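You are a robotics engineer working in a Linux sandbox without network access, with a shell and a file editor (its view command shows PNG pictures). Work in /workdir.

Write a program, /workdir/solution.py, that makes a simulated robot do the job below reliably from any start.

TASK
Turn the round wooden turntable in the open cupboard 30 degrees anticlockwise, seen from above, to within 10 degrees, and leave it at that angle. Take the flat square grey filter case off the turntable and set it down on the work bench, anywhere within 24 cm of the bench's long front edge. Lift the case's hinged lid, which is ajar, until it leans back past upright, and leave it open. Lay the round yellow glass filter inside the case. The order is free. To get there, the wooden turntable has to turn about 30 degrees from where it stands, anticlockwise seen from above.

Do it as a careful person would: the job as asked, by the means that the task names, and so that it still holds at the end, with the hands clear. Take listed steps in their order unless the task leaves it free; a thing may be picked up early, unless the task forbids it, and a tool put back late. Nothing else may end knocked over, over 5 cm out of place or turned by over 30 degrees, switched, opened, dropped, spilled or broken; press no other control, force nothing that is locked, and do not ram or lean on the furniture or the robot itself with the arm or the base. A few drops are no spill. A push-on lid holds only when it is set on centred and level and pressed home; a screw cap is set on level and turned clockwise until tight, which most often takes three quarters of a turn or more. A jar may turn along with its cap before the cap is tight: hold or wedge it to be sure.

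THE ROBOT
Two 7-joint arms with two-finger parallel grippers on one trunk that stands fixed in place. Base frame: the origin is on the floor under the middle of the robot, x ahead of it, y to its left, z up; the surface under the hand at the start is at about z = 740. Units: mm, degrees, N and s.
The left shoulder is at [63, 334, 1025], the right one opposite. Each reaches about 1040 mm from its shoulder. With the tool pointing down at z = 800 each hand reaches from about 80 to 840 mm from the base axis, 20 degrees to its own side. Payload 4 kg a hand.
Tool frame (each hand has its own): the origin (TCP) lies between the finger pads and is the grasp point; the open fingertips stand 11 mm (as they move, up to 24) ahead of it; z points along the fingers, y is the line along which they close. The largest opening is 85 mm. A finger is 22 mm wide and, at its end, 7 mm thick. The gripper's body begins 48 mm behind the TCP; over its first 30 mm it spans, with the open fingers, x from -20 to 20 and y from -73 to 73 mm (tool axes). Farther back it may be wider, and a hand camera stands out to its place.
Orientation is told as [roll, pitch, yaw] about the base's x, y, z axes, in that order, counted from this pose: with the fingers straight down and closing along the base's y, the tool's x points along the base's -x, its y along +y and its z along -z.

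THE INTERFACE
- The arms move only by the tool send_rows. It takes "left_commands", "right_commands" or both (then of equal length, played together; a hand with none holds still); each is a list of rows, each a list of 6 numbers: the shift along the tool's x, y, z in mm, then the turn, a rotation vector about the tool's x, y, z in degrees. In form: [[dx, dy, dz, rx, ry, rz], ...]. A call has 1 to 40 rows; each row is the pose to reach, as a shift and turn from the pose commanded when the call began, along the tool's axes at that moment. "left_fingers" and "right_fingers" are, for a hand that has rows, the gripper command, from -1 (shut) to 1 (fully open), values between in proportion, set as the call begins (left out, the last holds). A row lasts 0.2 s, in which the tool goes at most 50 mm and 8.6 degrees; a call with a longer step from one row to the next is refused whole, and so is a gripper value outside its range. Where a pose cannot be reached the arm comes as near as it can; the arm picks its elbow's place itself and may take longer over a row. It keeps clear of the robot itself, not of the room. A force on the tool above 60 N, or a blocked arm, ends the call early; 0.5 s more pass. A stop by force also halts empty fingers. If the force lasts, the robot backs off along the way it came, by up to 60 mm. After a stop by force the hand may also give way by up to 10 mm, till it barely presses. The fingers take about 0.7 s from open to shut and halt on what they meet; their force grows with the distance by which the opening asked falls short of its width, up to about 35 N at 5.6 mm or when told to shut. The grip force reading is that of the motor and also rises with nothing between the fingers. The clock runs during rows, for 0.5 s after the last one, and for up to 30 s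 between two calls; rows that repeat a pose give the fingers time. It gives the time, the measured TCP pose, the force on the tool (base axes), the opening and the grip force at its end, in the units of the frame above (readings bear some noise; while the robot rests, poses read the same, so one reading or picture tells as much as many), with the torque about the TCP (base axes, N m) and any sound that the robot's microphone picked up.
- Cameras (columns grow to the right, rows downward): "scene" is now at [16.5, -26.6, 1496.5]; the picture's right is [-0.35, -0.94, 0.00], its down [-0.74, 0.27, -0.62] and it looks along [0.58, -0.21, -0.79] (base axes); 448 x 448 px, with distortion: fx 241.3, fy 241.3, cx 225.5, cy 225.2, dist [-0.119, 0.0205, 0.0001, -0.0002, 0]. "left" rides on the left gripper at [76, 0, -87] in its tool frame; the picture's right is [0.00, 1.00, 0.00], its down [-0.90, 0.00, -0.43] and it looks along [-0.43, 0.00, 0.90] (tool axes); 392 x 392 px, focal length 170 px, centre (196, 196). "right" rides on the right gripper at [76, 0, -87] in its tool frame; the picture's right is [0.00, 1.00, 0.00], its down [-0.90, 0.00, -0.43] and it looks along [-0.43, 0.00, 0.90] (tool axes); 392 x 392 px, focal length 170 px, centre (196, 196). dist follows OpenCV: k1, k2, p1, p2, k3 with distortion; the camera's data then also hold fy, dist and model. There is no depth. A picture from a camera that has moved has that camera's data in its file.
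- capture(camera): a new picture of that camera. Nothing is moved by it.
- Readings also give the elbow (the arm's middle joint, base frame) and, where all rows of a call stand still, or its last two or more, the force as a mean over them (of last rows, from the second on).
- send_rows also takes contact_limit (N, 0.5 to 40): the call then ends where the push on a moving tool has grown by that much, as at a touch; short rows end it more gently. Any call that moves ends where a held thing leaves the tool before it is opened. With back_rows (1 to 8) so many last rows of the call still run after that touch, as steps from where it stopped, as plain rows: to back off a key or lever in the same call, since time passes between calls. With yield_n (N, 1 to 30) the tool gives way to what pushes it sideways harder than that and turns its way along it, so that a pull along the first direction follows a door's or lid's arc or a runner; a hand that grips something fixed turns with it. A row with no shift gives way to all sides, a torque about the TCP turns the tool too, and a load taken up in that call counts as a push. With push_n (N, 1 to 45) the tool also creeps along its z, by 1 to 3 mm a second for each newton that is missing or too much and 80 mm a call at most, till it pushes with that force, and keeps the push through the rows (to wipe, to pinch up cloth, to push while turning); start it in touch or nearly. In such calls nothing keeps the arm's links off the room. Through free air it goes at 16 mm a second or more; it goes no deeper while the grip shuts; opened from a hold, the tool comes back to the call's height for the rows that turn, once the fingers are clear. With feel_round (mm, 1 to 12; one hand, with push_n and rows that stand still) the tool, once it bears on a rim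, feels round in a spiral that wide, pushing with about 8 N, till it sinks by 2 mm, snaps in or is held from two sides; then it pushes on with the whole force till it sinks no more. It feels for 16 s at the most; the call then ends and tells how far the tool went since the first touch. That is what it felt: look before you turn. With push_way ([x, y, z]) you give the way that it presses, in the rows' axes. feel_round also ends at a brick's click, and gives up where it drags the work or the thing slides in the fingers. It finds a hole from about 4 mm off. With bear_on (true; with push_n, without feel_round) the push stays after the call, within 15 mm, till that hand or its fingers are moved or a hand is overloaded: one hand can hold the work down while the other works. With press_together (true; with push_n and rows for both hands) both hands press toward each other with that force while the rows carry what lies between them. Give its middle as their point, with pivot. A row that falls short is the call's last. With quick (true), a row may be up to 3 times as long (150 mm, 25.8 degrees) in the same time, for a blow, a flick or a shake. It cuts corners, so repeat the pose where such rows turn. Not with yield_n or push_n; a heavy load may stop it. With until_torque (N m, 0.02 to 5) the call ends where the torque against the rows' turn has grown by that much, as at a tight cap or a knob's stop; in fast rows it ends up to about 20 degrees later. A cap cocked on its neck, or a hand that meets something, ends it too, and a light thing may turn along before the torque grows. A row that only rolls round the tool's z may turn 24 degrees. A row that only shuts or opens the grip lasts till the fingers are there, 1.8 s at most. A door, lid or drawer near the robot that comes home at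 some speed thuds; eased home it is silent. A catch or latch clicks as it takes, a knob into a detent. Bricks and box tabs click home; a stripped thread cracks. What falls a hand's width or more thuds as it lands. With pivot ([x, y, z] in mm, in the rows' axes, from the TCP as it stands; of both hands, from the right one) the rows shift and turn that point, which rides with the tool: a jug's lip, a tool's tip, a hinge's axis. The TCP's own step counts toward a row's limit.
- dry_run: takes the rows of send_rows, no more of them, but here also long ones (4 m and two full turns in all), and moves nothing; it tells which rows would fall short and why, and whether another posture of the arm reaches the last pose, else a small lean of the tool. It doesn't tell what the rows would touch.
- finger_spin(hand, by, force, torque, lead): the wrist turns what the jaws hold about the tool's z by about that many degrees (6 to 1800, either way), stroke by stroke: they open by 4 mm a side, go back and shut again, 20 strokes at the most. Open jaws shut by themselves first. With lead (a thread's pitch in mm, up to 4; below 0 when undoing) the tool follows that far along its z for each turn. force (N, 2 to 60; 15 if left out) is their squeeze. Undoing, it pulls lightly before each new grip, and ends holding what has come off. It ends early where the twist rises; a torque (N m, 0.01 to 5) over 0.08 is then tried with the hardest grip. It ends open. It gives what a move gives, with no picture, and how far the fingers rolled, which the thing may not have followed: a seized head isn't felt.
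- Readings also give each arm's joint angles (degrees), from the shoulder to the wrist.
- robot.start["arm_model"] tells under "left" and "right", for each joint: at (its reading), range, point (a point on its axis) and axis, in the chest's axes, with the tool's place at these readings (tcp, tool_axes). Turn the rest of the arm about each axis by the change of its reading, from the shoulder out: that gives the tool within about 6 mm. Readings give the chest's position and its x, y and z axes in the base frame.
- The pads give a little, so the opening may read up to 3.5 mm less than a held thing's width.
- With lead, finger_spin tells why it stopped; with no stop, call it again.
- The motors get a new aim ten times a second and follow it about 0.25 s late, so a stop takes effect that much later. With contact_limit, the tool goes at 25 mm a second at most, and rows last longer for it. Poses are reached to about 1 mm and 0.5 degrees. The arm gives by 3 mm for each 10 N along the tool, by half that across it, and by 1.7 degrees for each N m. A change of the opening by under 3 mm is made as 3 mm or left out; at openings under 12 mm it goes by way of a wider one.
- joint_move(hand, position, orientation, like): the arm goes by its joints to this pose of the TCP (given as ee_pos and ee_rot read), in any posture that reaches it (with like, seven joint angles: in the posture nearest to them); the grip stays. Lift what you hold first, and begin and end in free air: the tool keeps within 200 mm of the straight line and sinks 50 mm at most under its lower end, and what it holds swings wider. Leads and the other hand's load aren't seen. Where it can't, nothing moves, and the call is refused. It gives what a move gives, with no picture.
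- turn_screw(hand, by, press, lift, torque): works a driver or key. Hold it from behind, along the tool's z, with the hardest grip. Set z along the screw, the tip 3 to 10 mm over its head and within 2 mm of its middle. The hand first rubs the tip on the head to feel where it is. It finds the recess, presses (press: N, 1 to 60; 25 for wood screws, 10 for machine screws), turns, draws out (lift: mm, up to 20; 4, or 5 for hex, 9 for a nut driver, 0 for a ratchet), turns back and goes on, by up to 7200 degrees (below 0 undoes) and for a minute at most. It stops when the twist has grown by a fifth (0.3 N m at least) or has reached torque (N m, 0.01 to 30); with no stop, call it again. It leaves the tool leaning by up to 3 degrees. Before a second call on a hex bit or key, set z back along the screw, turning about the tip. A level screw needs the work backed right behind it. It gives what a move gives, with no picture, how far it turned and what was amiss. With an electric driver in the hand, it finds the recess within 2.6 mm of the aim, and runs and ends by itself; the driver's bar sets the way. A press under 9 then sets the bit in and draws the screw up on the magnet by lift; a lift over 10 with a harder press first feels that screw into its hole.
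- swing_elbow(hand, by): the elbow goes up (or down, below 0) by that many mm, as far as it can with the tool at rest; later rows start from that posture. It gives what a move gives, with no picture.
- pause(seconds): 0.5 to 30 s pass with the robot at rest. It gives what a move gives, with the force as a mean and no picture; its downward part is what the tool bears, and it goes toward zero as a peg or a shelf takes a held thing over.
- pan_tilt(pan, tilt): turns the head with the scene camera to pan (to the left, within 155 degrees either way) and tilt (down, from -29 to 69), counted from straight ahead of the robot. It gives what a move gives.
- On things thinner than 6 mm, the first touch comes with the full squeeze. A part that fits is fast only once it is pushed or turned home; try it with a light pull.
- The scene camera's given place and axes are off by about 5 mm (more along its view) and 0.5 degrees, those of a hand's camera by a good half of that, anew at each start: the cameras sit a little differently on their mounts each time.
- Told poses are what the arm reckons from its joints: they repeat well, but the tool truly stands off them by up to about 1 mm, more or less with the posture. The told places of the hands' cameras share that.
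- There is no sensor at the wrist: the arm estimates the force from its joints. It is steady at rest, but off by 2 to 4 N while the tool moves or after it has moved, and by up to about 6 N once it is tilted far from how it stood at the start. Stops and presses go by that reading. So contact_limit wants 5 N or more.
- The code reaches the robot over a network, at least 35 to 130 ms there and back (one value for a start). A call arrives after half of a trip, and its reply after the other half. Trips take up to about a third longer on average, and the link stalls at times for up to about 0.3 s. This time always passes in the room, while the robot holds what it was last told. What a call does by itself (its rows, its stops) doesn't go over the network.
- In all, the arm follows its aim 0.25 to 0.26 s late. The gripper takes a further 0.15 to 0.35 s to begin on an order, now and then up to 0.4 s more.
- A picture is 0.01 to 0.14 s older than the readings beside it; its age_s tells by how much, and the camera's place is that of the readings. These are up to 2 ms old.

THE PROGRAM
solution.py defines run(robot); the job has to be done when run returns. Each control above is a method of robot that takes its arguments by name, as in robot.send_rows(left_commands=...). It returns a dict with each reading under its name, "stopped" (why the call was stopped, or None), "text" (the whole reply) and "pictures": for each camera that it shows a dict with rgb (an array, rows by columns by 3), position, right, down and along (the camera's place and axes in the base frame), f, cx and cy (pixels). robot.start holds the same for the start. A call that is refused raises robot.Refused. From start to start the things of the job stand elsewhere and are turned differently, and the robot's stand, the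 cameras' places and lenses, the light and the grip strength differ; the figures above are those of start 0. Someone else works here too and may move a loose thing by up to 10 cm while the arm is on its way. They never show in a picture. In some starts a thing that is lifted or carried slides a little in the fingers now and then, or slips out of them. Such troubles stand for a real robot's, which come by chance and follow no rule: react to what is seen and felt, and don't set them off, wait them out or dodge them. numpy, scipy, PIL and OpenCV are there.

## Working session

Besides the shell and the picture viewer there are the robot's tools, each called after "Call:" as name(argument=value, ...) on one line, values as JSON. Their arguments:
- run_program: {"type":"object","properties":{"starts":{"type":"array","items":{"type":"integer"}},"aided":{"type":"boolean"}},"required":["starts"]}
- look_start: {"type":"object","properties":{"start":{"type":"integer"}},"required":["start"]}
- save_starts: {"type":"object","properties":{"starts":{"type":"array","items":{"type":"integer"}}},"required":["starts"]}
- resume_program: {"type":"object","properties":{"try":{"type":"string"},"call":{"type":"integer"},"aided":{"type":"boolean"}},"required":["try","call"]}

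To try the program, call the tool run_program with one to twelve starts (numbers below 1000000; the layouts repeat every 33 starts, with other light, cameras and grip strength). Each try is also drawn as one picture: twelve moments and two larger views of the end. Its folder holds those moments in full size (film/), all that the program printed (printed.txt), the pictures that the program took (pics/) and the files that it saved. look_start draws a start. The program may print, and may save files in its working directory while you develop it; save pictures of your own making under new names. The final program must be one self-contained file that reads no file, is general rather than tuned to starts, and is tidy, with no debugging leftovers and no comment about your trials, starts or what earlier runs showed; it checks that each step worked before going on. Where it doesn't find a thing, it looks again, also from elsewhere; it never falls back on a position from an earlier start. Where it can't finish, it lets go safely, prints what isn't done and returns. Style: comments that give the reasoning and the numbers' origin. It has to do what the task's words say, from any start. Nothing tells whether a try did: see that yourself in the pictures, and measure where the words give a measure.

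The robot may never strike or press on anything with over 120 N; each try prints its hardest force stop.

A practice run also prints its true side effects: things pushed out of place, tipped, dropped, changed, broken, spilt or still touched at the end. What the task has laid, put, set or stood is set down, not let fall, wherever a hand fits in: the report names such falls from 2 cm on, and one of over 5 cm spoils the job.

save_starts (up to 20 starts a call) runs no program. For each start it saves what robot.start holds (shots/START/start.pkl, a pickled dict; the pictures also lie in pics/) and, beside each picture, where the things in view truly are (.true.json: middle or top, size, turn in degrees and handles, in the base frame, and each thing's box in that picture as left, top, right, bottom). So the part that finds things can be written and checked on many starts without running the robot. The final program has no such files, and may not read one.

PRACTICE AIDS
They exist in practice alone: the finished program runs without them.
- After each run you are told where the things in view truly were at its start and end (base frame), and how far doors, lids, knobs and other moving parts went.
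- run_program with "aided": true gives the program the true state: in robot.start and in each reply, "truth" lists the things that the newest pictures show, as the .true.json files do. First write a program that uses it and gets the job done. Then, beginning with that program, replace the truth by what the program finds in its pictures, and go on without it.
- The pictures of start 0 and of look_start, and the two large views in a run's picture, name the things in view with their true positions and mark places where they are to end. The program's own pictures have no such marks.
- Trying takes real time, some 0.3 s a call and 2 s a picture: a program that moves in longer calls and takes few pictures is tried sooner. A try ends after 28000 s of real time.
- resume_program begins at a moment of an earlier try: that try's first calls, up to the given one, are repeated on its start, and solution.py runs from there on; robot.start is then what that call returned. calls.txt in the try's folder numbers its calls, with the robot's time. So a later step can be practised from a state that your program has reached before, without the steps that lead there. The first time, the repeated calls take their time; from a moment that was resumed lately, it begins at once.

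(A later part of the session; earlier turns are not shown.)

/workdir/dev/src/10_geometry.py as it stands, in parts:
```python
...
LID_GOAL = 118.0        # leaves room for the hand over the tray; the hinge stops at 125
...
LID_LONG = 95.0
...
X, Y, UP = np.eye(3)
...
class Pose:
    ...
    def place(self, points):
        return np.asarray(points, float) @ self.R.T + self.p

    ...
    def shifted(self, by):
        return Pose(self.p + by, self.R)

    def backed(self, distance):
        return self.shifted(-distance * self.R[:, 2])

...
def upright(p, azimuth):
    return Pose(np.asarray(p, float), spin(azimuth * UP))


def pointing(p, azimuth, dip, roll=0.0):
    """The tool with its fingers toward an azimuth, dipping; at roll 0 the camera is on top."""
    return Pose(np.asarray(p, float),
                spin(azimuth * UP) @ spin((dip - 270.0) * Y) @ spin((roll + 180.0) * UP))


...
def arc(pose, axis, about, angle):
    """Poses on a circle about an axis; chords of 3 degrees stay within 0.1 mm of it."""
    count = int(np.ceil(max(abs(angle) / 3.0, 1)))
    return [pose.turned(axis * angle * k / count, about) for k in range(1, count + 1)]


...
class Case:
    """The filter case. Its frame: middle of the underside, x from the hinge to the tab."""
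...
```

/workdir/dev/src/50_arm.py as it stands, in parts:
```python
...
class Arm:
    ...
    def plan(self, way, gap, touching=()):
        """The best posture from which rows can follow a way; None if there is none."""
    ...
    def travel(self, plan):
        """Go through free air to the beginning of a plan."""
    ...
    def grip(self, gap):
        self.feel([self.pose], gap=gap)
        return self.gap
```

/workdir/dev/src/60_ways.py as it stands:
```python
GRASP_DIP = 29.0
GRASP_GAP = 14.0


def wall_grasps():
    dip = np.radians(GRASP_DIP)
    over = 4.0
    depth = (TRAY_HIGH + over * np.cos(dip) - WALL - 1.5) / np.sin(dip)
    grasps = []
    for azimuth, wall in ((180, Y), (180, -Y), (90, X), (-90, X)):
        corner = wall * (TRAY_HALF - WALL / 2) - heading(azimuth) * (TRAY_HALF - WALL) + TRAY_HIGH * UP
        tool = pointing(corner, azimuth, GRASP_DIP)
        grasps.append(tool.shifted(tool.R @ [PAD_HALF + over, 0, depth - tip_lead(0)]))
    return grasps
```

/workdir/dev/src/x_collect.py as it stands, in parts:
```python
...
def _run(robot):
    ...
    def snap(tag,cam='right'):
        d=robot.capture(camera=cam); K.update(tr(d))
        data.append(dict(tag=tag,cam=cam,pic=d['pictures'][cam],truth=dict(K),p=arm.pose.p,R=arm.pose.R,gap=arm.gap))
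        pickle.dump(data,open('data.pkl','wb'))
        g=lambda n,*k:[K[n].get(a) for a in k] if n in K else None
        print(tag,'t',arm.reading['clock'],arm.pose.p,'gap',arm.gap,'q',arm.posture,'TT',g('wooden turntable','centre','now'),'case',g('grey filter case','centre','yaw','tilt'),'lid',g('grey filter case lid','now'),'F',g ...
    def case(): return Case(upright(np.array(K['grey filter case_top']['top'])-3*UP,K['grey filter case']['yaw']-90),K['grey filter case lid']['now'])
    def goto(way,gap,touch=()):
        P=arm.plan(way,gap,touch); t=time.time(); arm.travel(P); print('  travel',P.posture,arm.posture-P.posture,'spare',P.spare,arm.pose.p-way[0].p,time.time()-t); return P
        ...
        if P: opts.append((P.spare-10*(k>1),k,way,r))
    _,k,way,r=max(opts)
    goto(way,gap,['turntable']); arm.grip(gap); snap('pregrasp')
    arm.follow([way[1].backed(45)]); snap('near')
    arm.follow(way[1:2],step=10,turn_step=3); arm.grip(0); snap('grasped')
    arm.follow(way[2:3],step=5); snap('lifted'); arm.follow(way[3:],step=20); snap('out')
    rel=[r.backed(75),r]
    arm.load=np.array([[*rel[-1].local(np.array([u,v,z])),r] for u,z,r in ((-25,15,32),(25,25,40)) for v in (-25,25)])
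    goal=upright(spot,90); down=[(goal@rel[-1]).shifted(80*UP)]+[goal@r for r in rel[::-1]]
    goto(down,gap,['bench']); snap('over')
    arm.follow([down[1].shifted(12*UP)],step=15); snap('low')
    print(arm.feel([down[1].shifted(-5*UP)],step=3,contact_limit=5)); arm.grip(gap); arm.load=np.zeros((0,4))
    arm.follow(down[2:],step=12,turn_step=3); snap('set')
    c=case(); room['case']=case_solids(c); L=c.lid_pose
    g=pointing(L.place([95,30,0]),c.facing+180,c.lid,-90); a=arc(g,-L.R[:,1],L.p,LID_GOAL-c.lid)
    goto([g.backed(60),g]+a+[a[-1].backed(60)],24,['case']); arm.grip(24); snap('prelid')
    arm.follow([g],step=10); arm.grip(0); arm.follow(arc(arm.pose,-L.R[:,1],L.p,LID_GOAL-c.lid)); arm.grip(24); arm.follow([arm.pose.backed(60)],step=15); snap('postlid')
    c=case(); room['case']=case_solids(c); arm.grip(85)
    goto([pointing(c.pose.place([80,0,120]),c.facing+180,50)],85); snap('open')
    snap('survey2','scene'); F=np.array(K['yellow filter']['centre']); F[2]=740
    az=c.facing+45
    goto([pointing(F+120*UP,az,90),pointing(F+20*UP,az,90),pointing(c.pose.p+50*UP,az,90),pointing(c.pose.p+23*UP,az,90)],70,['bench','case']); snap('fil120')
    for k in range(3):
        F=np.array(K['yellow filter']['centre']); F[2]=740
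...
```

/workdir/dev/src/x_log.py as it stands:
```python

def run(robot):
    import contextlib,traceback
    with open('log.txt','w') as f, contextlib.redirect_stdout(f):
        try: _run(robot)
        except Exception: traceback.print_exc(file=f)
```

```bash
cd /workdir && cut -c1-230 runs/010_start1/log.txt | tail -n +14; cut -c1-230 runs/010_start16/log.txt | tail -n +7
```

```text
grasp 1 18.70344363706799
grasp 2 None
grasp 3 None
  travel [ -2.3  36.3 -41.8  98.2 -75.5 -54.   67.8] [-0.3  0.1 -0.3 -0.1 -0.2  0.1  0.5] spare 51.75161946721147 [ 0.1 -0.3  0.1] 4.704615354537964
pregrasp t 61.0 [ 733.7 -206.9 1045.2] gap 14.0 q [ -2.6  36.4 -42.1  98.1 -75.8 -53.9  68.4] TT [[960.0, -239.0, 973.0], 31.3] case [[841.0, -187.0, 990.0], -104.0, 0] lid [24.6] F [[300.0, 59.0, 743.0], 0]
near t 62.1 [ 759.1 -212.8 1031. ] gap 13.6 q [ -2.3  39.6 -40.2  95.2 -72.9 -52.8  67.9] TT [[960.0, -239.0, 973.0], 31.3] case [[841.0, -187.0, 990.0], -104.0, 0] lid [24.6] F [[300.0, 59.0, 743.0], 0]
grasped t 66.4 [ 797.9 -223.  1010.3] gap 2.8 q [ -2.6  44.3 -38.1  89.5 -71.3 -49.7  69.6] TT [[960.0, -239.0, 973.0], 31.2] case [[841.0, -188.0, 990.0], -104.0, 0] lid [24.5] F [[300.0, 59.0, 743.0], 0]
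lifted t 67.7 [ 796.6 -222.6 1022.3] gap 2.8 q [ -3.   43.5 -39.3  89.  -72.5 -50.3  71.4] TT [[960.0, -239.0, 973.0], 31.2] case [[840.0, -187.0, 1002.0], -104.0, 0] lid [24.5] F [[300.0, 59.0, 743.0], 0]
out t 69.7 [ 665.2 -223.  1023.7] gap 2.8 q [ -3.2  31.3 -42.  112.7 -70.9 -56.   55.4] TT [[960.0, -239.0, 973.0], 31.2] case [[708.0, -188.0, 1002.0], -104.0, 3] lid [24.5] F [[300.0, 59.0, 743.0], 0]
  travel [  36.6   55.6  -25.2  103.8 -137.1  -91.7   -0.4] [ 0.6 -0.   0.7  0.3 -0.1  0.7  0. ] spare 17.69958975479392 [-0.2  0.  -1.2] 6.889358758926392
over t 74.9 [ 334.3 -235.3  844.8] gap 2.8 q [  37.2   55.6  -24.5  104.1 -137.2  -91.    -0.4] TT [[960.0, -239.0, 973.0], 31.2] case [[380.0, -268.0, 822.0], -180.0, 6] lid [24.5] F [[300.0, 59.0, 743.0], 0]
low t 77.3 [ 334.3 -235.3  779.3] gap 3.1 q [  38.3   63.9  -22.3  102.2 -134.7  -85.8   -3.5] TT [[960.0, -239.0, 973.0], 31.2] case [[380.0, -268.0, 756.0], -180.0, 6] lid [24.5] F [[300.0, 59.0, 743.0], 0]
stopped in row 7 (right hand): the force on the tool changed by as much as was asked; the commanded pose now lies on the row's line, as far along as the tool got
set t 82.5 [ 334.5 -169.3  802.7] gap 14.0 q [  43.1   63.8  -23.9   91.5 -139.   -94.6   -0.1] TT [[960.0, -239.0, 973.0], 31.2] case [[380.0, -269.0, 747.0], 180.0, 0] lid [24.5] F [[300.0, 59.0, 743.0], 0]
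  travel [  35.9   69.   -35.8   88.4 -131.9 -106.9   84.8] [ 0.3 -0.1  0.5 -0.  -0.2  0.3  0.4] spare 8.237811359941787 [ 0.2 -0.1  0.3] 4.92780327796936
prelid t 89.8 [ 350.2 -177.1  819.7] gap 24.1 q [  36.2   68.8  -35.2   88.4 -132.1 -106.6   85.2] TT [[960.0, -239.0, 973.0], 31.2] case [[380.0, -269.0, 747.0], 180.0, 0] lid [24.5] F [[300.0, 59.0, 743.0], 0]
postlid t 102.8 [ 349.7 -390.3  891.4] gap 24.1 q [ -83.9   62.5  -90.8  118.1 -140.9  -64.8  156.6] TT [[960.0, -239.0, 973.0], 31.2] case [[379.0, -268.0, 747.0], 180.0, 0] lid [117.9] F [[300.0, 59.0, 743.0], 0]
  travel [  28.6   44.4  -28.4  100.9 -139.1  -81.2   11.8] [-0.2  0.3 -0.3 -0.2  0.1 -0.4 -0.1] spare 59.64865678803844 [ 0.5 -0.3  0. ] 8.014403343200684
open t 115.1 [ 379.5 -189.3  860. ] gap 85.0 q [  28.4   44.7  -28.7  100.7 -139.   -81.6   11.7] TT [[960.0, -239.0, 973.0], 31.2] case [[379.0, -268.0, 747.0], 180.0, 0] lid [117.9] F [[300.0, 59.0, 743.0], 0]
survey2 t 115.1 [ 379.5 -189.3  860. ] gap 85.0 q [  28.4   44.7  -28.7  100.7 -139.   -81.6   11.7] TT [[960.0, -239.0, 973.0], 31.2] case [[379.0, -268.0, 747.0], 180.0, 0] lid [117.9] F [[300.0, 59.0, 743.0], 0]
  travel [  27.4   42.8  -50.3   98.8 -141.5  -57.2 -137.1] [ 1.3 -0.9  2.6 -0.1 -2.1  0.8  1.8] spare 19.429673085673272 [0.1 0.  0.4] 7.428846836090088
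fil120 t 125.1 [300.1  59.  860.4] gap 85.0 q [  28.7   41.9  -47.7   98.7 -143.6  -56.4 -135.3] TT [[960.0, -239.0, 973.0], 31.2] case [[379.0, -268.0, 747.0], 180.0, 0] lid [117.9] F [[300.0, 59.0, 743.0], 0]
fil40 t 126.6 [299.5  59.6 780. ] gap 85.0 q [  32.1   48.9  -41.7  102.8 -135.8  -45.8 -141.5] TT [[960.0, -239.0, 973.0], 31.2] case [[379.0, -268.0, 747.0], 180.0, 0] lid [117.9] F [[300.0, 59.0, 743.0], 0]
fil20 t 127.8 [300.9  58.6 760.7] gap 85.0 q [  33.    50.7  -39.8  103.4 -134.1  -43.4 -142.7] TT [[960.0, -239.0, 973.0], 31.2] case [[379.0, -268.0, 747.0], 180.0, 0] lid [117.9] F [[300.0, 59.0, 743.0], 0]
filheld t 131.2 [299.9  58.9 789.9] gap 64.0 q [  31.9   48.   -42.3  102.2 -137.2  -47.5 -140.3] TT [[960.0, -239.0, 973.0], 31.2] case [[379.0, -268.0, 747.0], 180.0, 0] lid [117.9] F [[299.0, 59.0, 773.0], 0]
filover t 135.2 [ 379.  -269.   789.7] gap 64.0 q [ -21.2   38.5  -44.6  127.5 -128.7  -34.1 -107.3] TT [[960.0, -239.0, 973.0], 31.2] case [[379.0, -268.0, 747.0], 180.0, 0] lid [117.9] F [[378.0, -269.0, 772.0], 0]
stopped in row 10 (right hand): the force on the tool changed by as much as was asked; the commanded pose now lies on the row's line, as far along as the tool got
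filin t 139.1 [ 379.  -268.3  764.6] gap 70.7 q [ -17.1   41.1  -39.   128.5 -123.3  -29.7 -112.2] TT [[960.0, -239.0, 973.0], 31.2] case [[379.0, -268.0, 747.0], 180.0, 0] lid [117.9] F [[378.0, -268.0, 747.0], 0]
end t 141.5 [ 378.6 -268.9  884.7] gap 70.7 q [ -34.2   28.5  -60.9  121.2 -146.4  -49.1  -92. ] TT [[960.0, -239.0, 973.0], 31.2] case [[379.0, -268.0, 747.0], 180.0, 0] lid [117.9] F [[378.0, -268.0, 747.0], 0]
grasp 0 None
grasp 1 None
grasp 2 1.011249437469587
grasp 3 None
  travel [  7.9  42.   29.2  79.5 -91.2  60.7 105.4] [-0.1 -0.  -0.2 -0.3  0.6 -0.1 -0.5] spare 1.0112494374696155 [ 0.  -0.1 -0.2] 7.534776926040649
pregrasp t 33.7 [ 792.3 -216.  1045.2] gap 14.3 q [  7.8  42.   29.   79.2 -90.6  60.6 104.9] TT [[910.0, -190.0, 973.0], -0.0] case [[832.0, -114.0, 990.0], 45.0, 0] lid [24.6] F [[360.0, 55.0, 743.0], 0]
near t 34.7 [ 811.2 -197.3 1030.3] gap 14.3 q [  8.6  44.9  27.8  76.6 -92.5  58.6 105. ] TT [[910.0, -190.0, 973.0], -0.0] case [[832.0, -114.0, 990.0], 45.0, 0] lid [24.6] F [[360.0, 55.0, 743.0], 0]
grasped t 37.4 [ 838.5 -170.  1009.4] gap 2.8 q [ 10.3  49.1  26.7  71.9 -94.   55.1 103.1] TT [[910.0, -190.0, 973.0], -0.0] case [[832.0, -114.0, 990.0], 45.0, 0] lid [24.5] F [[360.0, 55.0, 743.0], 0]
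lifted t 38.6 [ 838.6 -169.3 1024.8] gap 2.8 q [ 10.5  48.2  27.4  70.2 -91.4  55.8 100.1] TT [[910.0, -190.0, 973.0], -0.0] case [[832.0, -113.0, 1005.0], 45.0, 1] lid [24.5] F [[360.0, 55.0, 743.0], 0]
out t 41.1 [ 667.7 -169.6 1024.1] gap 2.8 q [ 13.9  29.1  25.8 108.4 -99.8  53.7 124.9] TT [[910.0, -190.0, 973.0], -0.0] case [[661.0, -113.0, 1004.0], 45.0, 0] lid [24.5] F [[360.0, 55.0, 743.0], 0]
Traceback (most recent call last):
  File "solution.py", line 519, in run
    try: _run(robot)
         ~~~~^^^^^^^
  File "solution.py", line 494, in _run
    goto(down,gap,['bench']); snap('over')
    ~~~~^^^^^^^^^^^^^^^^^^^^
  File "solution.py", line 468, in goto
    P=arm.plan(way,gap,touch); t=time.time(); arm.travel(P); print('  travel',P.posture,arm.posture-P.posture,'spare',P.spare,arm.pose.p-way[0].p,time.time()-t); return P
                                              ~~~~~~~~~~^^^
  File "solution.py", line 386, in travel
    stops = self.route(plan.posture)
                       ^^^^^^^^^^^^
AttributeError: 'NoneType' object has no attribute 'posture'
```

```bash
cd /workdir && cat >> dev/src/60_ways.py <<'E'
def lid_ways(case):
    lid = case.lid_pose
    for skew, side, roll in itertools.product((0, 30), (1, -1), (-90, 90)):
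        pinch = lid @ pointing([LID_LONG - 12, 31 * side, 0], 180 + skew * side, 0, roll * side).backed(12)
        swing = arc(pinch, -lid.R[:, 1], lid.p, LID_GOAL - case.lid)
        yield [pinch.backed(60), pinch, *swing[::-3][::-1], swing[-1].backed(60)]


E
python3 - <<'E'
f='dev/src/x_collect.py'; s=open(f).read()
a=s.index("    goal=upright(spot,90)"); b=s.index("    goto(down,gap")
s=s[:a]+'''    for fc in (90,60,120,30,0,-30,-60,-90):
        goal=upright(spot,fc); down=[(goal@rel[-1]).shifted(60*UP)]+[goal@r for r in rel[::-1]]
        P=arm.plan(down,gap,['bench']); Ls=[arm.plan(w,24) for w in lid_ways(Case(goal,25))]
        print('facing',fc,P and round(P.spare),[L and round(L.spare) for L in Ls])
        if P and P.spare>8 and any(L and L.spare>5 for L in Ls): break
'''+s[b:]
a=s.index("    g=pointing(L.place([95,30,0])"); b=s.index("arm.grip(24); snap('prelid')")
s=s[:a]+'''    P=max(filter(None,[arm.plan(w,24,['case']) for w in lid_ways(c)]),key=lambda P:min(P.spare,8)); g=P.way[1]
    arm.travel(P); '''+s[b:]
open(f,'w').write(s)
E
cd dev/src && cat 10_geometry.py 40_room.py 50_arm.py 60_ways.py x_collect.py x_log.py > ../../solution.py
```

```text
(no output)
```

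Call:
run_program(starts=[16,23,14,15,31,32,20,9], aided=true)

```text
start 16: the program ran to its end; ended at 42 s after 27 calls; force stops 0; side effects: filter case is still touched; picture: runs/011_start16/film.png
truly, at the start (base frame, mm): wooden turntable middle [910.0, -190.0, 973.0], turned to -0.0 degrees (shut 0.0, open 360.0); grey filter case middle [832.0, -114.0, 990.0], turned 45.0 degrees; bench front strip top [315.0, 0.0, 740.0], turned -90.0 degrees; grey filter case lid middle [828.0, -110.0, 1020.0], turned to 24.6 degrees (shut 0.0, open 125.0); yellow filter middle [360.0, 55.0, 743.0], turned -128.0 degrees; grey filter case top [831.0, -113.0, 986.0], turned 45.0 degrees; wide-angle lens front cap middle [482.0, 68.0, 841.0], turned -70.0 degrees; wide-angle lens focus ring middle [482.0, 68.0, 804.0], turned to 0.0 degrees (shut 0.0, open 120.0); wide-angle lens middle [482.0, 68.0, 792.0], turned -70.0 degrees
truly, at the end (base frame, mm): wooden turntable middle [910.0, -190.0, 973.0], turned to -0.0 degrees (shut 0.0, open 360.0); grey filter case middle [661.0, -114.0, 1002.0], turned 45.0 degrees; bench front strip top [315.0, 0.0, 740.0], turned -90.0 degrees; grey filter case lid middle [658.0, -109.0, 1032.0], turned to 24.5 degrees (shut 0.0, open 125.0); yellow filter middle [360.0, 55.0, 743.0], turned -128.0 degrees; grey filter case top [660.0, -113.0, 998.0], turned 45.0 degrees; reportage lens front cap middle [572.0, 0.0, 829.0], turned -82.0 degrees; right cupboard door middle [646.0, -455.0, 990.0], turned to 128.0 degrees (shut 0.0, open 128.0); reportage lens focus ring middle [572.0, 0.0, 799.0], turned to 0.0 degrees (shut 0.0, open 120.0); reportage lens middle [572.0, 0.0, 786.0], turned -82.0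 degrees; rear lens cap middle [880.0, -120.0, 1242.0], turned -90.0 degrees; ultra-wide lens front cap middle [480.0, -70.0, 799.0], turned -115.0 degrees; rear lens cap middle [880.0, -250.0, 1242.0], turned -90.0 degrees; ultra-wide lens focus ring middle [480.0, -70.0, 787.0], turned to 0.0 degrees (shut 0.0, open 120.0); telephoto lens aperture ring middle [880.0, -250.0, 1256.0], turned to 0.0 degrees (shut 0.0, open 51.0); ultra-wide lens middle [480.0, -70.0, 771.0], turned -115.0 degrees
truly, parts that move: wooden turntable turns from 0 (shut) to 360 (open) degrees: -0 at the start, -0 to -0 on the way, -0 at the end; grey filter case lid turns from 0 (shut) to 125 (open) degrees: 24.6 at the start, 24.5 to 24.6 on the way, 24.5 at the end; wide-angle lens focus ring turns from 0 (shut) to 120 (open) degrees: 0 at the start, 0 to 0 on the way, 0 at the end; right cupboard door turns from 0 (shut) to 128 (open) degrees: 128 at the start, 128 to 128 on the way, 128 at the end; ultra-wide lens focus ring turns from 0 (shut) to 120 (open) degrees: 0 at the start, 0 to 0 on the way, 0 at the end; reportage lens focus ring turns from 0 (shut) to 120 (open) degrees: 0 at the start, 0 to 0 on the way, 0 at the end; ultra-wide lens aperture ring turns from 0 (shut) to 51 (open) degrees: 0 at the start, 0 to 0 on the way, 0 at the end; left cupboard door turns from 0 (shut) to 125 (open) degrees: 0 at the start, 0 to 0 on the way, 0 at the end

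start 23: the program ran to its end; ended at 41 s after 26 calls; force stops 0; side effects: filter case is still touched; picture: runs/011_start23/film.png
truly, at the start (base frame, mm): wooden turntable middle [910.0, -190.0, 973.0], turned to -0.0 degrees (shut 0.0, open 360.0); grey filter case middle [848.0, -123.0, 990.0], turned -4.0 degrees; bench front strip top [315.0, 0.0, 740.0], turned -90.0 degrees; grey filter case lid middle [848.0, -118.0, 1020.0], turned to 24.6 degrees (shut 0.0, open 125.0); yellow filter middle [221.0, 22.0, 743.0], turned 169.0 degrees; grey filter case top [848.0, -122.0, 986.0], turned -4.0 degrees; wide-angle lens front cap middle [482.0, 68.0, 841.0], turned -70.0 degrees; wide-angle lens focus ring middle [482.0, 68.0, 804.0], turned to 0.0 degrees (shut 0.0, open 120.0); wide-angle lens middle [482.0, 68.0, 792.0], turned -70.0 degrees; reportage lens front cap middle [572.0, 0.0, 829.0], turned -82.0 degrees
truly, at the end (base frame, mm): wooden turntable middle [910.0, -190.0, 973.0], turned to -0.0 degrees (shut 0.0, open 360.0); grey filter case middle [660.0, -123.0, 1004.0], turned -4.0 degrees; bench front strip top [315.0, 0.0, 740.0], turned -90.0 degrees; grey filter case lid middle [660.0, -118.0, 1034.0], turned to 24.6 degrees (shut 0.0, open 125.0); yellow filter middle [221.0, 22.0, 743.0], turned 169.0 degrees; reportage lens front cap middle [572.0, 0.0, 829.0], turned -82.0 degrees; ultra-wide lens front cap middle [480.0, -70.0, 799.0], turned -115.0 degrees; reportage lens focus ring middle [572.0, 0.0, 799.0], turned to 0.0 degrees (shut 0.0, open 120.0); ultra-wide lens focus ring middle [480.0, -70.0, 787.0], turned to 0.0 degrees (shut 0.0, open 120.0); reportage lens middle [572.0, 0.0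, 786.0], turned -82.0 degrees; right cupboard door middle [646.0, -455.0, 990.0], turned to 128.0 degrees (shut 0.0, open 128.0); ultra-wide lens middle [480.0, -70.0, 771.0], turned -115.0 degrees; wide-angle lens front cap middle [482.0, 68.0, 841.0], turned -70.0 degrees; rear lens cap middle [880.0, -120.0, 1242.0], turned -90.0 degrees; rear lens cap middle [880.0, -250.0, 1242.0], turned -90.0 degrees; wide-angle lens focus ring middle [482.0, 68.0, 804.0], turned to 0.0 degrees (shut 0.0, open 120.0)
truly, parts that move: wooden turntable turns from 0 (shut) to 360 (open) degrees: -0 at the start, -0 to -0 on the way, -0 at the end; grey filter case lid turns from 0 (shut) to 125 (open) degrees: 24.6 at the start, 24.6 to 24.6 on the way, 24.6 at the end; wide-angle lens focus ring turns from 0 (shut) to 120 (open) degrees: 0 at the start, 0 to 0 on the way, 0 at the end; right cupboard door turns from 0 (shut) to 128 (open) degrees: 128 at the start, 128 to 128 on the way, 128 at the end; ultra-wide lens focus ring turns from 0 (shut) to 120 (open) degrees: 0 at the start, 0 to 0 on the way, 0 at the end; reportage lens focus ring turns from 0 (shut) to 120 (open) degrees: 0 at the start, 0 to 0 on the way, 0 at the end; ultra-wide lens aperture ring turns from 0 (shut) to 51 (open) degrees: 0 at the start, 0 to 0 on the way, 0 at the end; left cupboard door turns from 0 (shut) to 125 (open) degrees: 0 at the start, 0 to 0 on the way, 0 at the end

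start 14: the program ran to its end; ended at 95 s after 55 calls; force stops 0; side effects: none; picture: runs/011_start14/film.png
truly, at the start (base frame, mm): wooden turntable middle [910.0, -190.0, 973.0], turned to -0.0 degrees (shut 0.0, open 360.0); grey filter case middle [822.0, -103.0, 990.0], turned -81.0 degrees; bench front strip top [315.0, 0.0, 740.0], turned -90.0 degrees; grey filter case lid middle [827.0, -103.0, 1020.0], turned to 24.6 degrees (shut 0.0, open 125.0); yellow filter middle [327.0, 82.0, 743.0], turned -137.0 degrees; grey filter case top [823.0, -103.0, 986.0], turned -81.0 degrees; wide-angle lens front cap middle [482.0, 68.0, 841.0], turned -70.0 degrees; wide-angle lens focus ring middle [482.0, 68.0, 804.0], turned to 0.0 degrees (shut 0.0, open 120.0); wide-angle lens middle [482.0, 68.0, 792.0], turned -70.0 degrees; cupboard wing latch middle [540.0, -545.0, 1172.0], turned to 90.0 degrees (shut 0.0, open 90.0); reportage lens front cap middle [572.0, 0.0, 829.0], turned -82.0 degrees; ultra-wide lens front cap middle [480.0, -70.0, 799.0], turned -115.0 degrees
truly, at the end (base frame, mm): wooden turntable middle [910.0, -190.0, 973.0], turned to 0.0 degrees (shut 0.0, open 360.0); grey filter case middle [330.0, -272.0, 747.0], turned 0.0 degrees; bench front strip top [315.0, 0.0, 740.0], turned -90.0 degrees; grey filter case lid middle [330.0, -198.0, 797.0], turned to 118.7 degrees (shut 0.0, open 125.0); yellow filter middle [327.0, 82.0, 743.0], turned -137.0 degrees; grey filter case top [330.0, -271.0, 743.0], turned 0.0 degrees; camera battery middle [506.0, -591.0, 750.0], turned -70.0 degrees; ultra-wide lens front cap middle [480.0, -70.0, 799.0], turned -115.0 degrees; ultra-wide lens focus ring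 middle [480.0, -70.0, 787.0], turned to 0.0 degrees (shut 0.0, open 120.0); ultra-wide lens middle [480.0, -70.0, 771.0], turned -115.0 degrees; ultra-wide lens aperture ring middle [480.0, -70.0, 760.0], turned to 0.0 degrees (shut 0.0, open 51.0); rear lens cap middle [480.0, -70.0, 747.0], turned -115.0 degrees; right cupboard door middle [646.0, -455.0, 990.0], turned to 128.0 degrees (shut 0.0, open 128.0); cupboard wing latch middle [540.0, -545.0, 1172.0], turned to 90.0 degrees (shut 0.0, open 90.0); reportage lens front cap middle [572.0, 0.0, 829.0], turned -82.0 degrees; reportage lens focus ring middle [572.0, 0.0, 799.0], turned to 0.0 degrees (shut 0.0, open 120.0)
truly, parts that move: wooden turntable turns from 0 (shut) to 360 (open) degrees: -0 at the start, -0 to -0 on the way, 0 at the end; grey filter case lid turns from 0 (shut) to 125 (open) degrees: 24.6 at the start, 23.3 to 118.7 on the way, 118.7 at the end; wide-angle lens focus ring turns from 0 (shut) to 120 (open) degrees: 0 at the start, 0 to 0 on the way, 0 at the end; cupboard wing latch turns from 0 (shut) to 90 (open) degrees: 90 at the start, 90 to 90 on the way, 90 at the end; ultra-wide lens focus ring turns from 0 (shut) to 120 (open) degrees: 0 at the start, 0 to 0 on the way, 0 at the end; right cupboard door turns from 0 (shut) to 128 (open) degrees: 128 at the start, 128 to 128 on the way, 128 at the end; reportage lens focus ring turns from 0 (shut) to 120 (open) degrees: 0 at the start, 0 to 0 on the way, 0 at the end; ultra-wide lens aperture ring turns from 0 (shut) to 51 (open) degrees: 0 at the start, 0 to 0 on the way, 0 at the end

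start 15: the program ran to its end; ended at 96 s after 55 calls; force stops 0; side effects: none; picture: runs/011_start15/film.png
truly, at the start (base frame, mm): wooden turntable middle [910.0, -190.0, 973.0], turned to -0.0 degrees (shut 0.0, open 360.0); grey filter case middle [854.0, -118.0, 990.0], turned -72.0 degrees; bench front strip top [315.0, 0.0, 740.0], turned -90.0 degrees; grey filter case lid middle [859.0, -117.0, 1020.0], turned to 24.6 degrees (shut 0.0, open 125.0); yellow filter middle [321.0, 82.0, 743.0], turned -117.0 degrees; grey filter case top [855.0, -118.0, 986.0], turned -72.0 degrees; wide-angle lens front cap middle [482.0, 68.0, 841.0], turned -70.0 degrees; cupboard wing latch middle [540.0, -545.0, 1172.0], turned to 90.0 degrees (shut 0.0, open 90.0); wide-angle lens focus ring middle [482.0, 68.0, 804.0], turned to 0.0 degrees (shut 0.0, open 120.0); wide-angle lens middle [482.0, 68.0, 792.0], turned -70.0 degrees
truly, at the end (base frame, mm): wooden turntable middle [910.0, -190.0, 973.0], turned to 0.1 degrees (shut 0.0, open 360.0); grey filter case middle [330.0, -272.0, 747.0], turned 0.0 degrees; bench front strip top [315.0, 0.0, 740.0], turned -90.0 degrees; grey filter case lid middle [330.0, -199.0, 797.0], turned to 118.6 degrees (shut 0.0, open 125.0); yellow filter middle [321.0, 82.0, 743.0], turned -117.0 degrees; grey filter case top [330.0, -271.0, 743.0], turned 0.0 degrees; ultra-wide lens front cap middle [480.0, -70.0, 799.0], turned -115.0 degrees; ultra-wide lens focus ring middle [480.0, -70.0, 787.0], turned to 0.0 degrees (shut 0.0, open 120.0); ultra-wide lens middle [480.0, -70.0, 771.0], turned -115.0 degrees; ultra-wide lens aperture ring middle [480.0, -70.0, 760.0], turned to 0.0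 degrees (shut 0.0, open 51.0); rear lens cap middle [480.0, -70.0, 747.0], turned -115.0 degrees; right cupboard door middle [646.0, -455.0, 990.0], turned to 128.0 degrees (shut 0.0, open 128.0); cupboard wing latch middle [540.0, -545.0, 1172.0], turned to 90.0 degrees (shut 0.0, open 90.0); reportage lens front cap middle [572.0, 0.0, 829.0], turned -82.0 degrees; reportage lens focus ring middle [572.0, 0.0, 799.0], turned to 0.0 degrees (shut 0.0, open 120.0); reportage lens middle [572.0, 0.0, 786.0], turned -82.0 degrees
truly, parts that move: wooden turntable turns from 0 (shut) to 360 (open) degrees: -0 at the start, -0 to 0.1 on the way, 0.1 at the end; grey filter case lid turns from 0 (shut) to 125 (open) degrees: 24.6 at the start, 23.7 to 118.6 on the way, 118.6 at the end; cupboard wing latch turns from 0 (shut) to 90 (open) degrees: 90 at the start, 90 to 90 on the way, 90 at the end; wide-angle lens focus ring turns from 0 (shut) to 120 (open) degrees: 0 at the start, 0 to 0 on the way, 0 at the end; ultra-wide lens focus ring turns from 0 (shut) to 120 (open) degrees: 0 at the start, 0 to 0 on the way, 0 at the end; right cupboard door turns from 0 (shut) to 128 (open) degrees: 128 at the start, 128 to 128 on the way, 128 at the end; reportage lens focus ring turns from 0 (shut) to 120 (open) degrees: 0 at the start, 0 to 0 on the way, 0 at the end; ultra-wide lens aperture ring turns from 0 (shut) to 51 (open) degrees: 0 at the start, 0 to 0 on the way, 0 at the end

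start 31: the program ran to its end; ended at 56 s after 35 calls; force stops 0; side effects: none; picture: runs/011_start31/film.png
truly, at the start (base frame, mm): wooden turntable middle [960.0, -190.0, 973.0], turned to -0.0 degrees (shut 0.0, open 360.0); grey filter case middle [896.0, -121.0, 990.0], turned -85.0 degrees; bench front strip top [365.0, 0.0, 740.0], turned -90.0 degrees; grey filter case lid middle [901.0, -121.0, 1020.0], turned to 24.6 degrees (shut 0.0, open 125.0); yellow filter middle [405.0, 62.0, 743.0], turned -3.0 degrees; grey filter case top [897.0, -121.0, 986.0], turned -85.0 degrees; wide-angle lens front cap middle [532.0, 68.0, 841.0], turned -70.0 degrees; wide-angle lens focus ring middle [532.0, 68.0, 804.0], turned to 0.0 degrees (shut 0.0, open 120.0)
truly, at the end (base frame, mm): wooden turntable middle [960.0, -190.0, 973.0], turned to -0.0 degrees (shut 0.0, open 360.0); grey filter case middle [935.0, -192.0, 990.0], turned -84.0 degrees; bench front strip top [365.0, 0.0, 740.0], turned -90.0 degrees; grey filter case lid middle [940.0, -191.0, 1020.0], turned to 24.6 degrees (shut 0.0, open 125.0); yellow filter middle [405.0, 62.0, 743.0], turned -3.0 degrees; grey filter case top [936.0, -192.0, 986.0], turned -84.0 degrees; camera battery middle [556.0, -591.0, 750.0], turned -70.0 degrees; ultra-wide lens front cap middle [530.0, -70.0, 799.0], turned -115.0 degrees; ultra-wide lens focus ring middle [530.0, -70.0, 787.0], turned to 0.0 degrees (shut 0.0, open 120.0); ultra-wide lens middle [530.0, -70.0, 771.0], turned -115.0 degrees; ultra-wide lens aperture ring middle [530.0, -70.0, 760.0], turned to 0.0 degrees (shut 0.0, open 51.0); rear lens cap middle [530.0, -70.0, 747.0], turned -115.0 degrees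; right cupboard door middle [696.0, -455.0, 990.0], turned to 128.0 degrees (shut 0.0, open 128.0); small lens hood middle [565.0, -735.0, 757.0], turned -80.0 degrees; top drawer middle [477.0, -680.0, 560.0], slid to 0.0 (shut 0.0, open 380.0); camera lens cap middle [662.0, -688.0, 772.0], turned -90.0 degrees
truly, parts that move: wooden turntable turns from 0 (shut) to 360 (open) degrees: -0 at the start, -0 to -0 on the way, -0 at the end; grey filter case lid turns from 0 (shut) to 125 (open) degrees: 24.6 at the start, 24.6 to 24.6 on the way, 24.6 at the end; wide-angle lens focus ring turns from 0 (shut) to 120 (open) degrees: 0 at the start, 0 to 0 on the way, 0 at the end; ultra-wide lens focus ring turns from 0 (shut) to 120 (open) degrees: 0 at the start, 0 to 0 on the way, 0 at the end; ultra-wide lens aperture ring turns from 0 (shut) to 51 (open) degrees: 0 at the start, 0 to 0 on the way, 0 at the end; right cupboard door turns from 0 (shut) to 128 (open) degrees: 128 at the start, 128 to 128 on the way, 128 at the end; reportage lens focus ring turns from 0 (shut) to 120 (open) degrees: 0 at the start, 0 to 0 on the way, 0 at the end; left cupboard door turns from 0 (shut) to 125 (open) degrees: 0 at the start, 0 to 0 on the way, 0 at the end

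start 32: the program ran to its end; ended at 94 s after 54 calls; force stops 0; side effects: none; picture: runs/011_start32/film.png
truly, at the start (base frame, mm): wooden turntable middle [910.0, -190.0, 973.0], turned to -0.0 degrees (shut 0.0, open 360.0); grey filter case middle [844.0, -119.0, 990.0], turned -56.0 degrees; bench front strip top [315.0, 0.0, 740.0], turned -90.0 degrees; grey filter case lid middle [848.0, -116.0, 1020.0], turned to 24.6 degrees (shut 0.0, open 125.0); yellow filter middle [360.0, 64.0, 743.0], turned 110.0 degrees; grey filter case top [845.0, -118.0, 986.0], turned -56.0 degrees; wide-angle lens front cap middle [482.0, 68.0, 841.0], turned -70.0 degrees; cupboard wing latch middle [540.0, -545.0, 1172.0], turned to 90.0 degrees (shut 0.0, open 90.0)
truly, at the end (base frame, mm): wooden turntable middle [910.0, -190.0, 973.0], turned to -0.0 degrees (shut 0.0, open 360.0); grey filter case middle [330.0, -272.0, 747.0], turned 0.0 degrees; bench front strip top [315.0, 0.0, 740.0], turned -90.0 degrees; grey filter case lid middle [330.0, -199.0, 798.0], turned to 118.2 degrees (shut 0.0, open 125.0); yellow filter middle [360.0, 64.0, 743.0], turned 110.0 degrees; grey filter case top [330.0, -271.0, 743.0], turned 0.0 degrees; camera battery middle [506.0, -591.0, 750.0], turned -70.0 degrees; ultra-wide lens front cap middle [480.0, -70.0, 799.0], turned -115.0 degrees; ultra-wide lens focus ring middle [480.0, -70.0, 787.0], turned to 0.0 degrees (shut 0.0, open 120.0); ultra-wide lens middle [480.0, -70.0, 771.0], turned -115.0 degrees; ultra-wide lens aperture ring middle [480.0, -70.0, 760.0], turned to 0.0 degrees (shut 0.0, open 51.0); rear lens cap middle [480.0, -70.0, 747.0], turned -115.0 degrees; right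 cupboard door middle [646.0, -455.0, 990.0], turned to 128.0 degrees (shut 0.0, open 128.0); cupboard wing latch middle [540.0, -545.0, 1172.0], turned to 90.0 degrees (shut 0.0, open 90.0); reportage lens front cap middle [572.0, 0.0, 829.0], turned -82.0 degrees; reportage lens focus ring middle [572.0, 0.0, 799.0], turned to 0.0 degrees (shut 0.0, open 120.0)
truly, parts that move: wooden turntable turns from 0 (shut) to 360 (open) degrees: -0 at the start, -0 to -0 on the way, -0 at the end; grey filter case lid turns from 0 (shut) to 125 (open) degrees: 24.6 at the start, 23.9 to 118.4 on the way, 118.2 at the end; cupboard wing latch turns from 0 (shut) to 90 (open) degrees: 90 at the start, 90 to 90 on the way, 90 at the end; ultra-wide lens focus ring turns from 0 (shut) to 120 (open) degrees: 0 at the start, 0 to 0 on the way, 0 at the end; right cupboard door turns from 0 (shut) to 128 (open) degrees: 128 at the start, 128 to 128 on the way, 128 at the end; reportage lens focus ring turns from 0 (shut) to 120 (open) degrees: 0 at the start, 0 to 0 on the way, 0 at the end; wide-angle lens focus ring turns from 0 (shut) to 120 (open) degrees: 0 at the start, 0 to 0 on the way, 0 at the end; ultra-wide lens aperture ring turns from 0 (shut) to 51 (open) degrees: 0 at the start, 0 to 0 on the way, 0 at the end

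start 20: the program ran to its end; ended at 82 s after 53 calls; force stops 0; side effects: none; picture: runs/011_start20/film.png
truly, at the start (base frame, mm): wooden turntable middle [910.0, -190.0, 973.0], turned to -0.0 degrees (shut 0.0, open 360.0); grey filter case middle [834.0, -85.0, 990.0], turned -135.0 degrees; bench front strip top [315.0, 0.0, 740.0], turned -90.0 degrees; grey filter case lid middle [838.0, -88.0, 1020.0], turned to 24.6 degrees (shut 0.0, open 125.0); yellow filter middle [373.0, 120.0, 743.0], turned 79.0 degrees; grey filter case top [835.0, -85.0, 986.0], turned -135.0 degrees; wide-angle lens front cap middle [482.0, 68.0, 841.0], turned -70.0 degrees; wide-angle lens focus ring middle [482.0, 68.0, 804.0], turned to 0.0 degrees (shut 0.0, open 120.0); cupboard wing latch middle [540.0, -545.0, 1172.0], turned to 90.0 degrees (shut 0.0, open 90.0); wide-angle lens middle [482.0, 68.0, 792.0], turned -70.0 degrees; ultra-wide lens front cap middle [480.0, -70.0, 799.0], turned -115.0 degrees
truly, at the end (base frame, mm): wooden turntable middle [910.0, -190.0, 973.0], turned to 29.9 degrees (shut 0.0, open 360.0); grey filter case middle [330.0, -271.0, 747.0], turned 0.0 degrees; bench front strip top [315.0, 0.0, 740.0], turned -90.0 degrees; grey filter case lid middle [330.0, -267.0, 776.0], turned to 24.3 degrees (shut 0.0, open 125.0); yellow filter middle [373.0, 120.0, 743.0], turned 79.0 degrees; grey filter case top [330.0, -270.0, 743.0], turned 0.0 degrees; camera battery middle [506.0, -591.0, 750.0], turned -70.0 degrees; ultra-wide lens front cap middle [480.0, -70.0, 799.0], turned -115.0 degrees; ultra-wide lens focus ring middle [480.0, -70.0, 787.0], turned to 0.0 degrees (shut 0.0, open 120.0);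 ultra-wide lens middle [480.0, -70.0, 771.0], turned -115.0 degrees; ultra-wide lens aperture ring middle [480.0, -70.0, 760.0], turned to 0.0 degrees (shut 0.0, open 51.0); rear lens cap middle [480.0, -70.0, 747.0], turned -115.0 degrees; right cupboard door middle [646.0, -455.0, 990.0], turned to 128.0 degrees (shut 0.0, open 128.0); small lens hood middle [515.0, -735.0, 757.0], turned -80.0 degrees; camera lens cap middle [612.0, -688.0, 772.0], turned -90.0 degrees; reportage lens focus ring middle [572.0, 0.0, 799.0], turned to 0.0 degrees (shut 0.0, open 120.0)
truly, parts that move: wooden turntable turns from 0 (shut) to 360 (open) degrees: -0 at the start, -0 to 29.9 on the way, 29.9 at the end; grey filter case lid turns from 0 (shut) to 125 (open) degrees: 24.6 at the start, 24.3 to 24.6 on the way, 24.3 at the end; wide-angle lens focus ring turns from 0 (shut) to 120 (open) degrees: 0 at the start, 0 to 0 on the way, 0 at the end; cupboard wing latch turns from 0 (shut) to 90 (open) degrees: 90 at the start, 90 to 90 on the way, 90 at the end; ultra-wide lens focus ring turns from 0 (shut) to 120 (open) degrees: 0 at the start, 0 to 0 on the way, 0 at the end; right cupboard door turns from 0 (shut) to 128 (open) degrees: 128 at the start, 128 to 128 on the way, 128 at the end; reportage lens focus ring turns from 0 (shut) to 120 (open) degrees: 0 at the start, 0 to 0 on the way, 0 at the end; ultra-wide lens aperture ring turns from 0 (shut) to 51 (open) degrees: 0 at the start, 0 to 0 on the way, 0 at the end

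start 9: the program ran to its end; ended at 114 s after 69 calls; force stops 0; side effects: none; picture: runs/011_start9/film.png
truly, at the start (base frame, mm): wooden turntable middle [910.0, -140.0, 973.0], turned to -0.0 degrees (shut 0.0, open 360.0); grey filter case middle [834.0, -35.0, 990.0], turned -135.0 degrees; bench front strip top [315.0, 50.0, 740.0], turned -90.0 degrees; grey filter case lid middle [838.0, -38.0, 1020.0], turned to 24.6 degrees (shut 0.0, open 125.0); yellow filter middle [285.0, 156.0, 743.0], turned 175.0 degrees; grey filter case top [835.0, -35.0, 986.0], turned -135.0 degrees; wide-angle lens front cap middle [482.0, 118.0, 841.0], turned -70.0 degrees; cupboard wing latch middle [540.0, -495.0, 1172.0], turned to 90.0 degrees (shut 0.0, open 90.0); wide-angle lens focus ring middle [482.0, 118.0, 804.0], turned to 0.0 degrees (shut 0.0, open 120.0); wide-angle lens middle [482.0, 118.0, 792.0], turned -70.0 degrees; reportage lens front cap middle [572.0, 50.0, 829.0], turned -82.0 degrees; ultra-wide lens front cap middle [480.0, -20.0, 799.0], turned -115.0 degrees
truly, at the end (base frame, mm): wooden turntable middle [910.0, -140.0, 973.0], turned to 29.7 degrees (shut 0.0, open 360.0); grey filter case middle [329.0, -271.0, 747.0], turned 0.0 degrees; bench front strip top [315.0, 50.0, 740.0], turned -90.0 degrees; grey filter case lid middle [330.0, -197.0, 797.0], turned to 118.4 degrees (shut 0.0, open 125.0); yellow filter middle [285.0, 156.0, 743.0], turned 175.0 degrees; grey filter case top [329.0, -270.0, 743.0], turned 0.0 degrees; camera battery middle [506.0, -541.0, 750.0], turned -70.0 degrees; right cupboard door middle [646.0, -405.0, 990.0], turned to 128.0 degrees (shut 0.0, open 128.0);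 ultra-wide lens front cap middle [480.0, -20.0, 799.0], turned -115.0 degrees; ultra-wide lens focus ring middle [480.0, -20.0, 787.0], turned to 0.0 degrees (shut 0.0, open 120.0); ultra-wide lens middle [480.0, -20.0, 771.0], turned -115.0 degrees; ultra-wide lens aperture ring middle [480.0, -20.0, 760.0], turned to 0.0 degrees (shut 0.0, open 51.0); rear lens cap middle [480.0, -20.0, 747.0], turned -115.0 degrees; small lens hood middle [515.0, -685.0, 757.0], turned -80.0 degrees; cupboard wing latch middle [540.0, -495.0, 1172.0], turned to 90.0 degrees (shut 0.0, open 90.0); camera lens cap middle [612.0, -638.0, 772.0], turned -90.0 degrees
truly, parts that move: wooden turntable turns from 0 (shut) to 360 (open) degrees: -0 at the start, -0 to 29.7 on the way, 29.7 at the end; grey filter case lid turns from 0 (shut) to 125 (open) degrees: 24.6 at the start, 24.1 to 118.5 on the way, 118.4 at the end; cupboard wing latch turns from 0 (shut) to 90 (open) degrees: 90 at the start, 90 to 90 on the way, 90 at the end; wide-angle lens focus ring turns from 0 (shut) to 120 (open) degrees: 0 at the start, 0 to 0 on the way, 0 at the end; ultra-wide lens focus ring turns from 0 (shut) to 120 (open) degrees: 0 at the start, 0 to 0 on the way, 0 at the end; right cupboard door turns from 0 (shut) to 128 (open) degrees: 128 at the start, 128 to 128 on the way, 128 at the end; reportage lens focus ring turns from 0 (shut) to 120 (open) degrees: 0 at the start, 0 to 0 on the way, 0 at the end; left cupboard door turns from 0 (shut) to 125 (open) degrees: 0 at the start, 0 to 0 on the way, 0 at the end
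```

```bash
cd /workdir && for d in runs/011_*; do echo $d; grep -E "^(grasp |facing|end|[A-Za-z.]*(Error|Trouble|Refused))" $d/log.txt | cut -c1-60 | tr '\n' ';'; echo; done
```

```text
runs/011_start14
grasp 0 24.150387079589535;grasp 1 17.598202350286265;grasp 2 None;grasp 3 None;facing 90 18 [None, None, None, None, None, None, None, None;facing 60 16 [None, None, None, None, None, None, None, None;facing 120 None [None, None, None, None, None, None, None, N;facing 30 None [None, None, None, None, None, None, None, No;facing 0 None [None, None, None, None, None, None, None, Non;facing -30 None [None, None, None, None, None, None, None, N;facing -60 None [None, None, None, None, None, None, None, N;facing -90 18 [None, None, None, None, None, None, None, Non;AttributeError: 'NoneType' object has no attribute 'posture';
runs/011_start15
grasp 0 14.376802693445242;grasp 1 22.454544126795554;grasp 2 None;grasp 3 None;facing 90 18 [None, None, None, None, None, None, None, None;facing 60 None [None, None, None, None, None, None, None, No;facing 120 18 [None, None, None, None, None, None, None, Non;facing 30 0 [None, None, None, None, None, None, None, None];facing 0 None [None, None, None, None, None, None, None, Non;facing -30 None [None, None, None, None, None, None, None, N;facing -60 None [None, None, None, None, None, None, None, N;facing -90 18 [None, None, None, None, None, None, None, Non;AttributeError: 'NoneType' object has no attribute 'posture';
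runs/011_start16
grasp 0 None;grasp 1 None;grasp 2 1.011249437469587;grasp 3 None;facing 90 None [None, None, None, None, None, None, None, No;facing 60 None [None, None, None, None, None, None, None, No;facing 120 None [None, None, None, None, None, None, None, N;facing 30 None [None, None, None, None, None, None, None, No;facing 0 18 [None, None, None, None, None, None, None, None];facing -30 4 [None, None, None, None, None, None, None, None;facing -60 None [None, None, None, None, None, None, None, N;facing -90 None [None, None, None, None, None, None, None, N;AttributeError: 'NoneType' object has no attribute 'posture';
runs/011_start20
grasp 0 48.33913991260454;grasp 1 15.331886528146939;grasp 2 None;grasp 3 None;facing 90 18 [None, None, None, None, None, None, None, None;facing 60 18 [None, None, None, None, None, None, None, None;facing 120 None [None, None, None, None, None, None, None, N;facing 30 None [None, None, None, None, None, None, None, No;facing 0 None [None, None, None, None, None, None, None, Non;facing -30 None [None, None, None, None, None, None, None, N;facing -60 None [None, None, None, None, None, None, None, N;facing -90 18 [None, None, None, None, None, None, None, Non;
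runs/011_start23
grasp 0 None;grasp 1 None;grasp 2 22.45464666579369;grasp 3 None;facing 90 None [None, None, None, None, None, None, None, No;facing 60 None [None, None, None, None, None, None, None, No;facing 120 None [None, None, None, None, None, None, None, N;facing 30 None [None, None, None, None, None, None, None, No;facing 0 18 [None, None, None, None, None, None, None, None];facing -30 4 [None, None, None, None, None, None, None, None;facing -60 None [None, None, None, None, None, None, None, N;facing -90 None [None, None, None, None, None, None, None, N;AttributeError: 'NoneType' object has no attribute 'posture';
runs/011_start31
grasp 0 22.454534111927615;grasp 1 4.856278680292828;grasp 2 None;grasp 3 None;facing 90 18 [None, None, None, None, None, None, None, None;facing 60 18 [None, None, None, None, None, None, None, None;facing 120 18 [None, None, None, None, None, None, None, Non;facing 30 None [None, None, None, None, None, None, None, No;facing 0 None [None, None, None, None, None, None, None, Non;facing -30 None [None, None, None, None, None, None, None, N;facing -60 None [None, None, None, None, None, None, None, N;facing -90 18 [None, None, None, None, None, None, None, Non;ValueError: max() iterable argument is empty;
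runs/011_start32
grasp 0 4.459297212682664;grasp 1 23.50402651966329;grasp 2 None;grasp 3 None;facing 90 18 [None, None, None, None, None, None, None, None;facing 60 None [None, None, None, None, None, None, None, No;facing 120 18 [None, None, None, None, None, None, None, Non;facing 30 0 [None, None, None, None, None, None, None, None];facing 0 None [None, None, None, None, None, None, None, Non;facing -30 None [None, None, None, None, None, None, None, N;facing -60 None [None, None, None, None, None, None, None, N;facing -90 18 [None, None, None, None, None, None, None, Non;AttributeError: 'NoneType' object has no attribute 'posture';
runs/011_start9
grasp 0 51.45781942224569;grasp 1 15.331879148073845;grasp 2 None;grasp 3 None;facing 90 18 [None, None, None, None, None, None, None, None;facing 60 18 [None, None, None, None, None, None, None, None;facing 120 None [None, None, None, None, None, None, None, N;facing 30 0 [None, None, None, None, None, None, None, None];facing 0 None [None, None, None, None, None, None, None, Non;facing -30 None [None, None, None, None, None, None, None, N;facing -60 None [None, None, None, None, None, None, None, N;facing -90 18 [None, None, None, None, None, None, None, Non;AttributeError: 'NoneType' object has no attribute 'posture';
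```

```bash
cd /workdir && grep -E "^(look2|pregrasp|near|grasped|lifted|out|over|low|set)" runs/011_start31/log.txt | sed -E 's/ q \[[^]]*\]//' | cut -c1-150 | head -5; tail -5 runs/011_start20/log.txt | cut -c1-330; for s in 14 15 32 9 20; do grep -E "^(low)" runs/011_start$s/log.txt | sed -E 's/.*case//' | cut -c1-50; done
```

```text
look2 t 25.5 [ 719.6 -229.6 1113.2] gap 19.8 TT [[960.0, -190.0, 973.0], -0.0] case [[896.0, -121.0, 990.0], -85.0, 0] lid [24.6] F [[405.0, 62.0, 743
pregrasp t 30.5 [ 800.7 -174.8 1045.5] gap 14.1 TT [[960.0, -190.0, 973.0], -0.0] case [[896.0, -121.0, 990.0], -85.0, 0] lid [24.6] F [[405.0, 62.0, 
near t 31.5 [ 827.7 -173.3 1029.9] gap 14.1 TT [[960.0, -190.0, 973.0], -0.0] case [[924.0, -174.0, 990.0], -84.0, 0] lid [24.6] F [[405.0, 62.0, 743.
grasped t 34.3 [ 866.1 -168.7 1009.6] gap 0.0 TT [[960.0, -190.0, 973.0], -0.0] case [[935.0, -192.0, 990.0], -84.0, 0] lid [24.6] F [[405.0, 62.0, 74
lifted t 35.5 [ 866.7 -169.4 1024.6] gap 0.0 TT [[960.0, -190.0, 973.0], -0.0] case [[935.0, -192.0, 990.0], -84.0, 0] lid [24.6] F [[405.0, 62.0, 743
  File "solution.py", line 386, in travel
    stops = self.route(plan.posture)
  File "solution.py", line 380, in route
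    raise Trouble("no free way for the arm")
<run_path>.Trouble: no free way for the arm
 [[330.0, -271.0, 757.0], 0.0, 3] lid [24.5] F [[3
 [[330.0, -270.0, 756.0], 0.0, 0] lid [24.5] F [[3
 [[329.0, -270.0, 759.0], 0.0, 1] lid [24.5] F [[3
 [[330.0, -271.0, 759.0], 0.0, 1] lid [24.5] F [[2
 [[329.0, -271.0, 759.0], 0.0, 0] lid [24.5] F [[3
```

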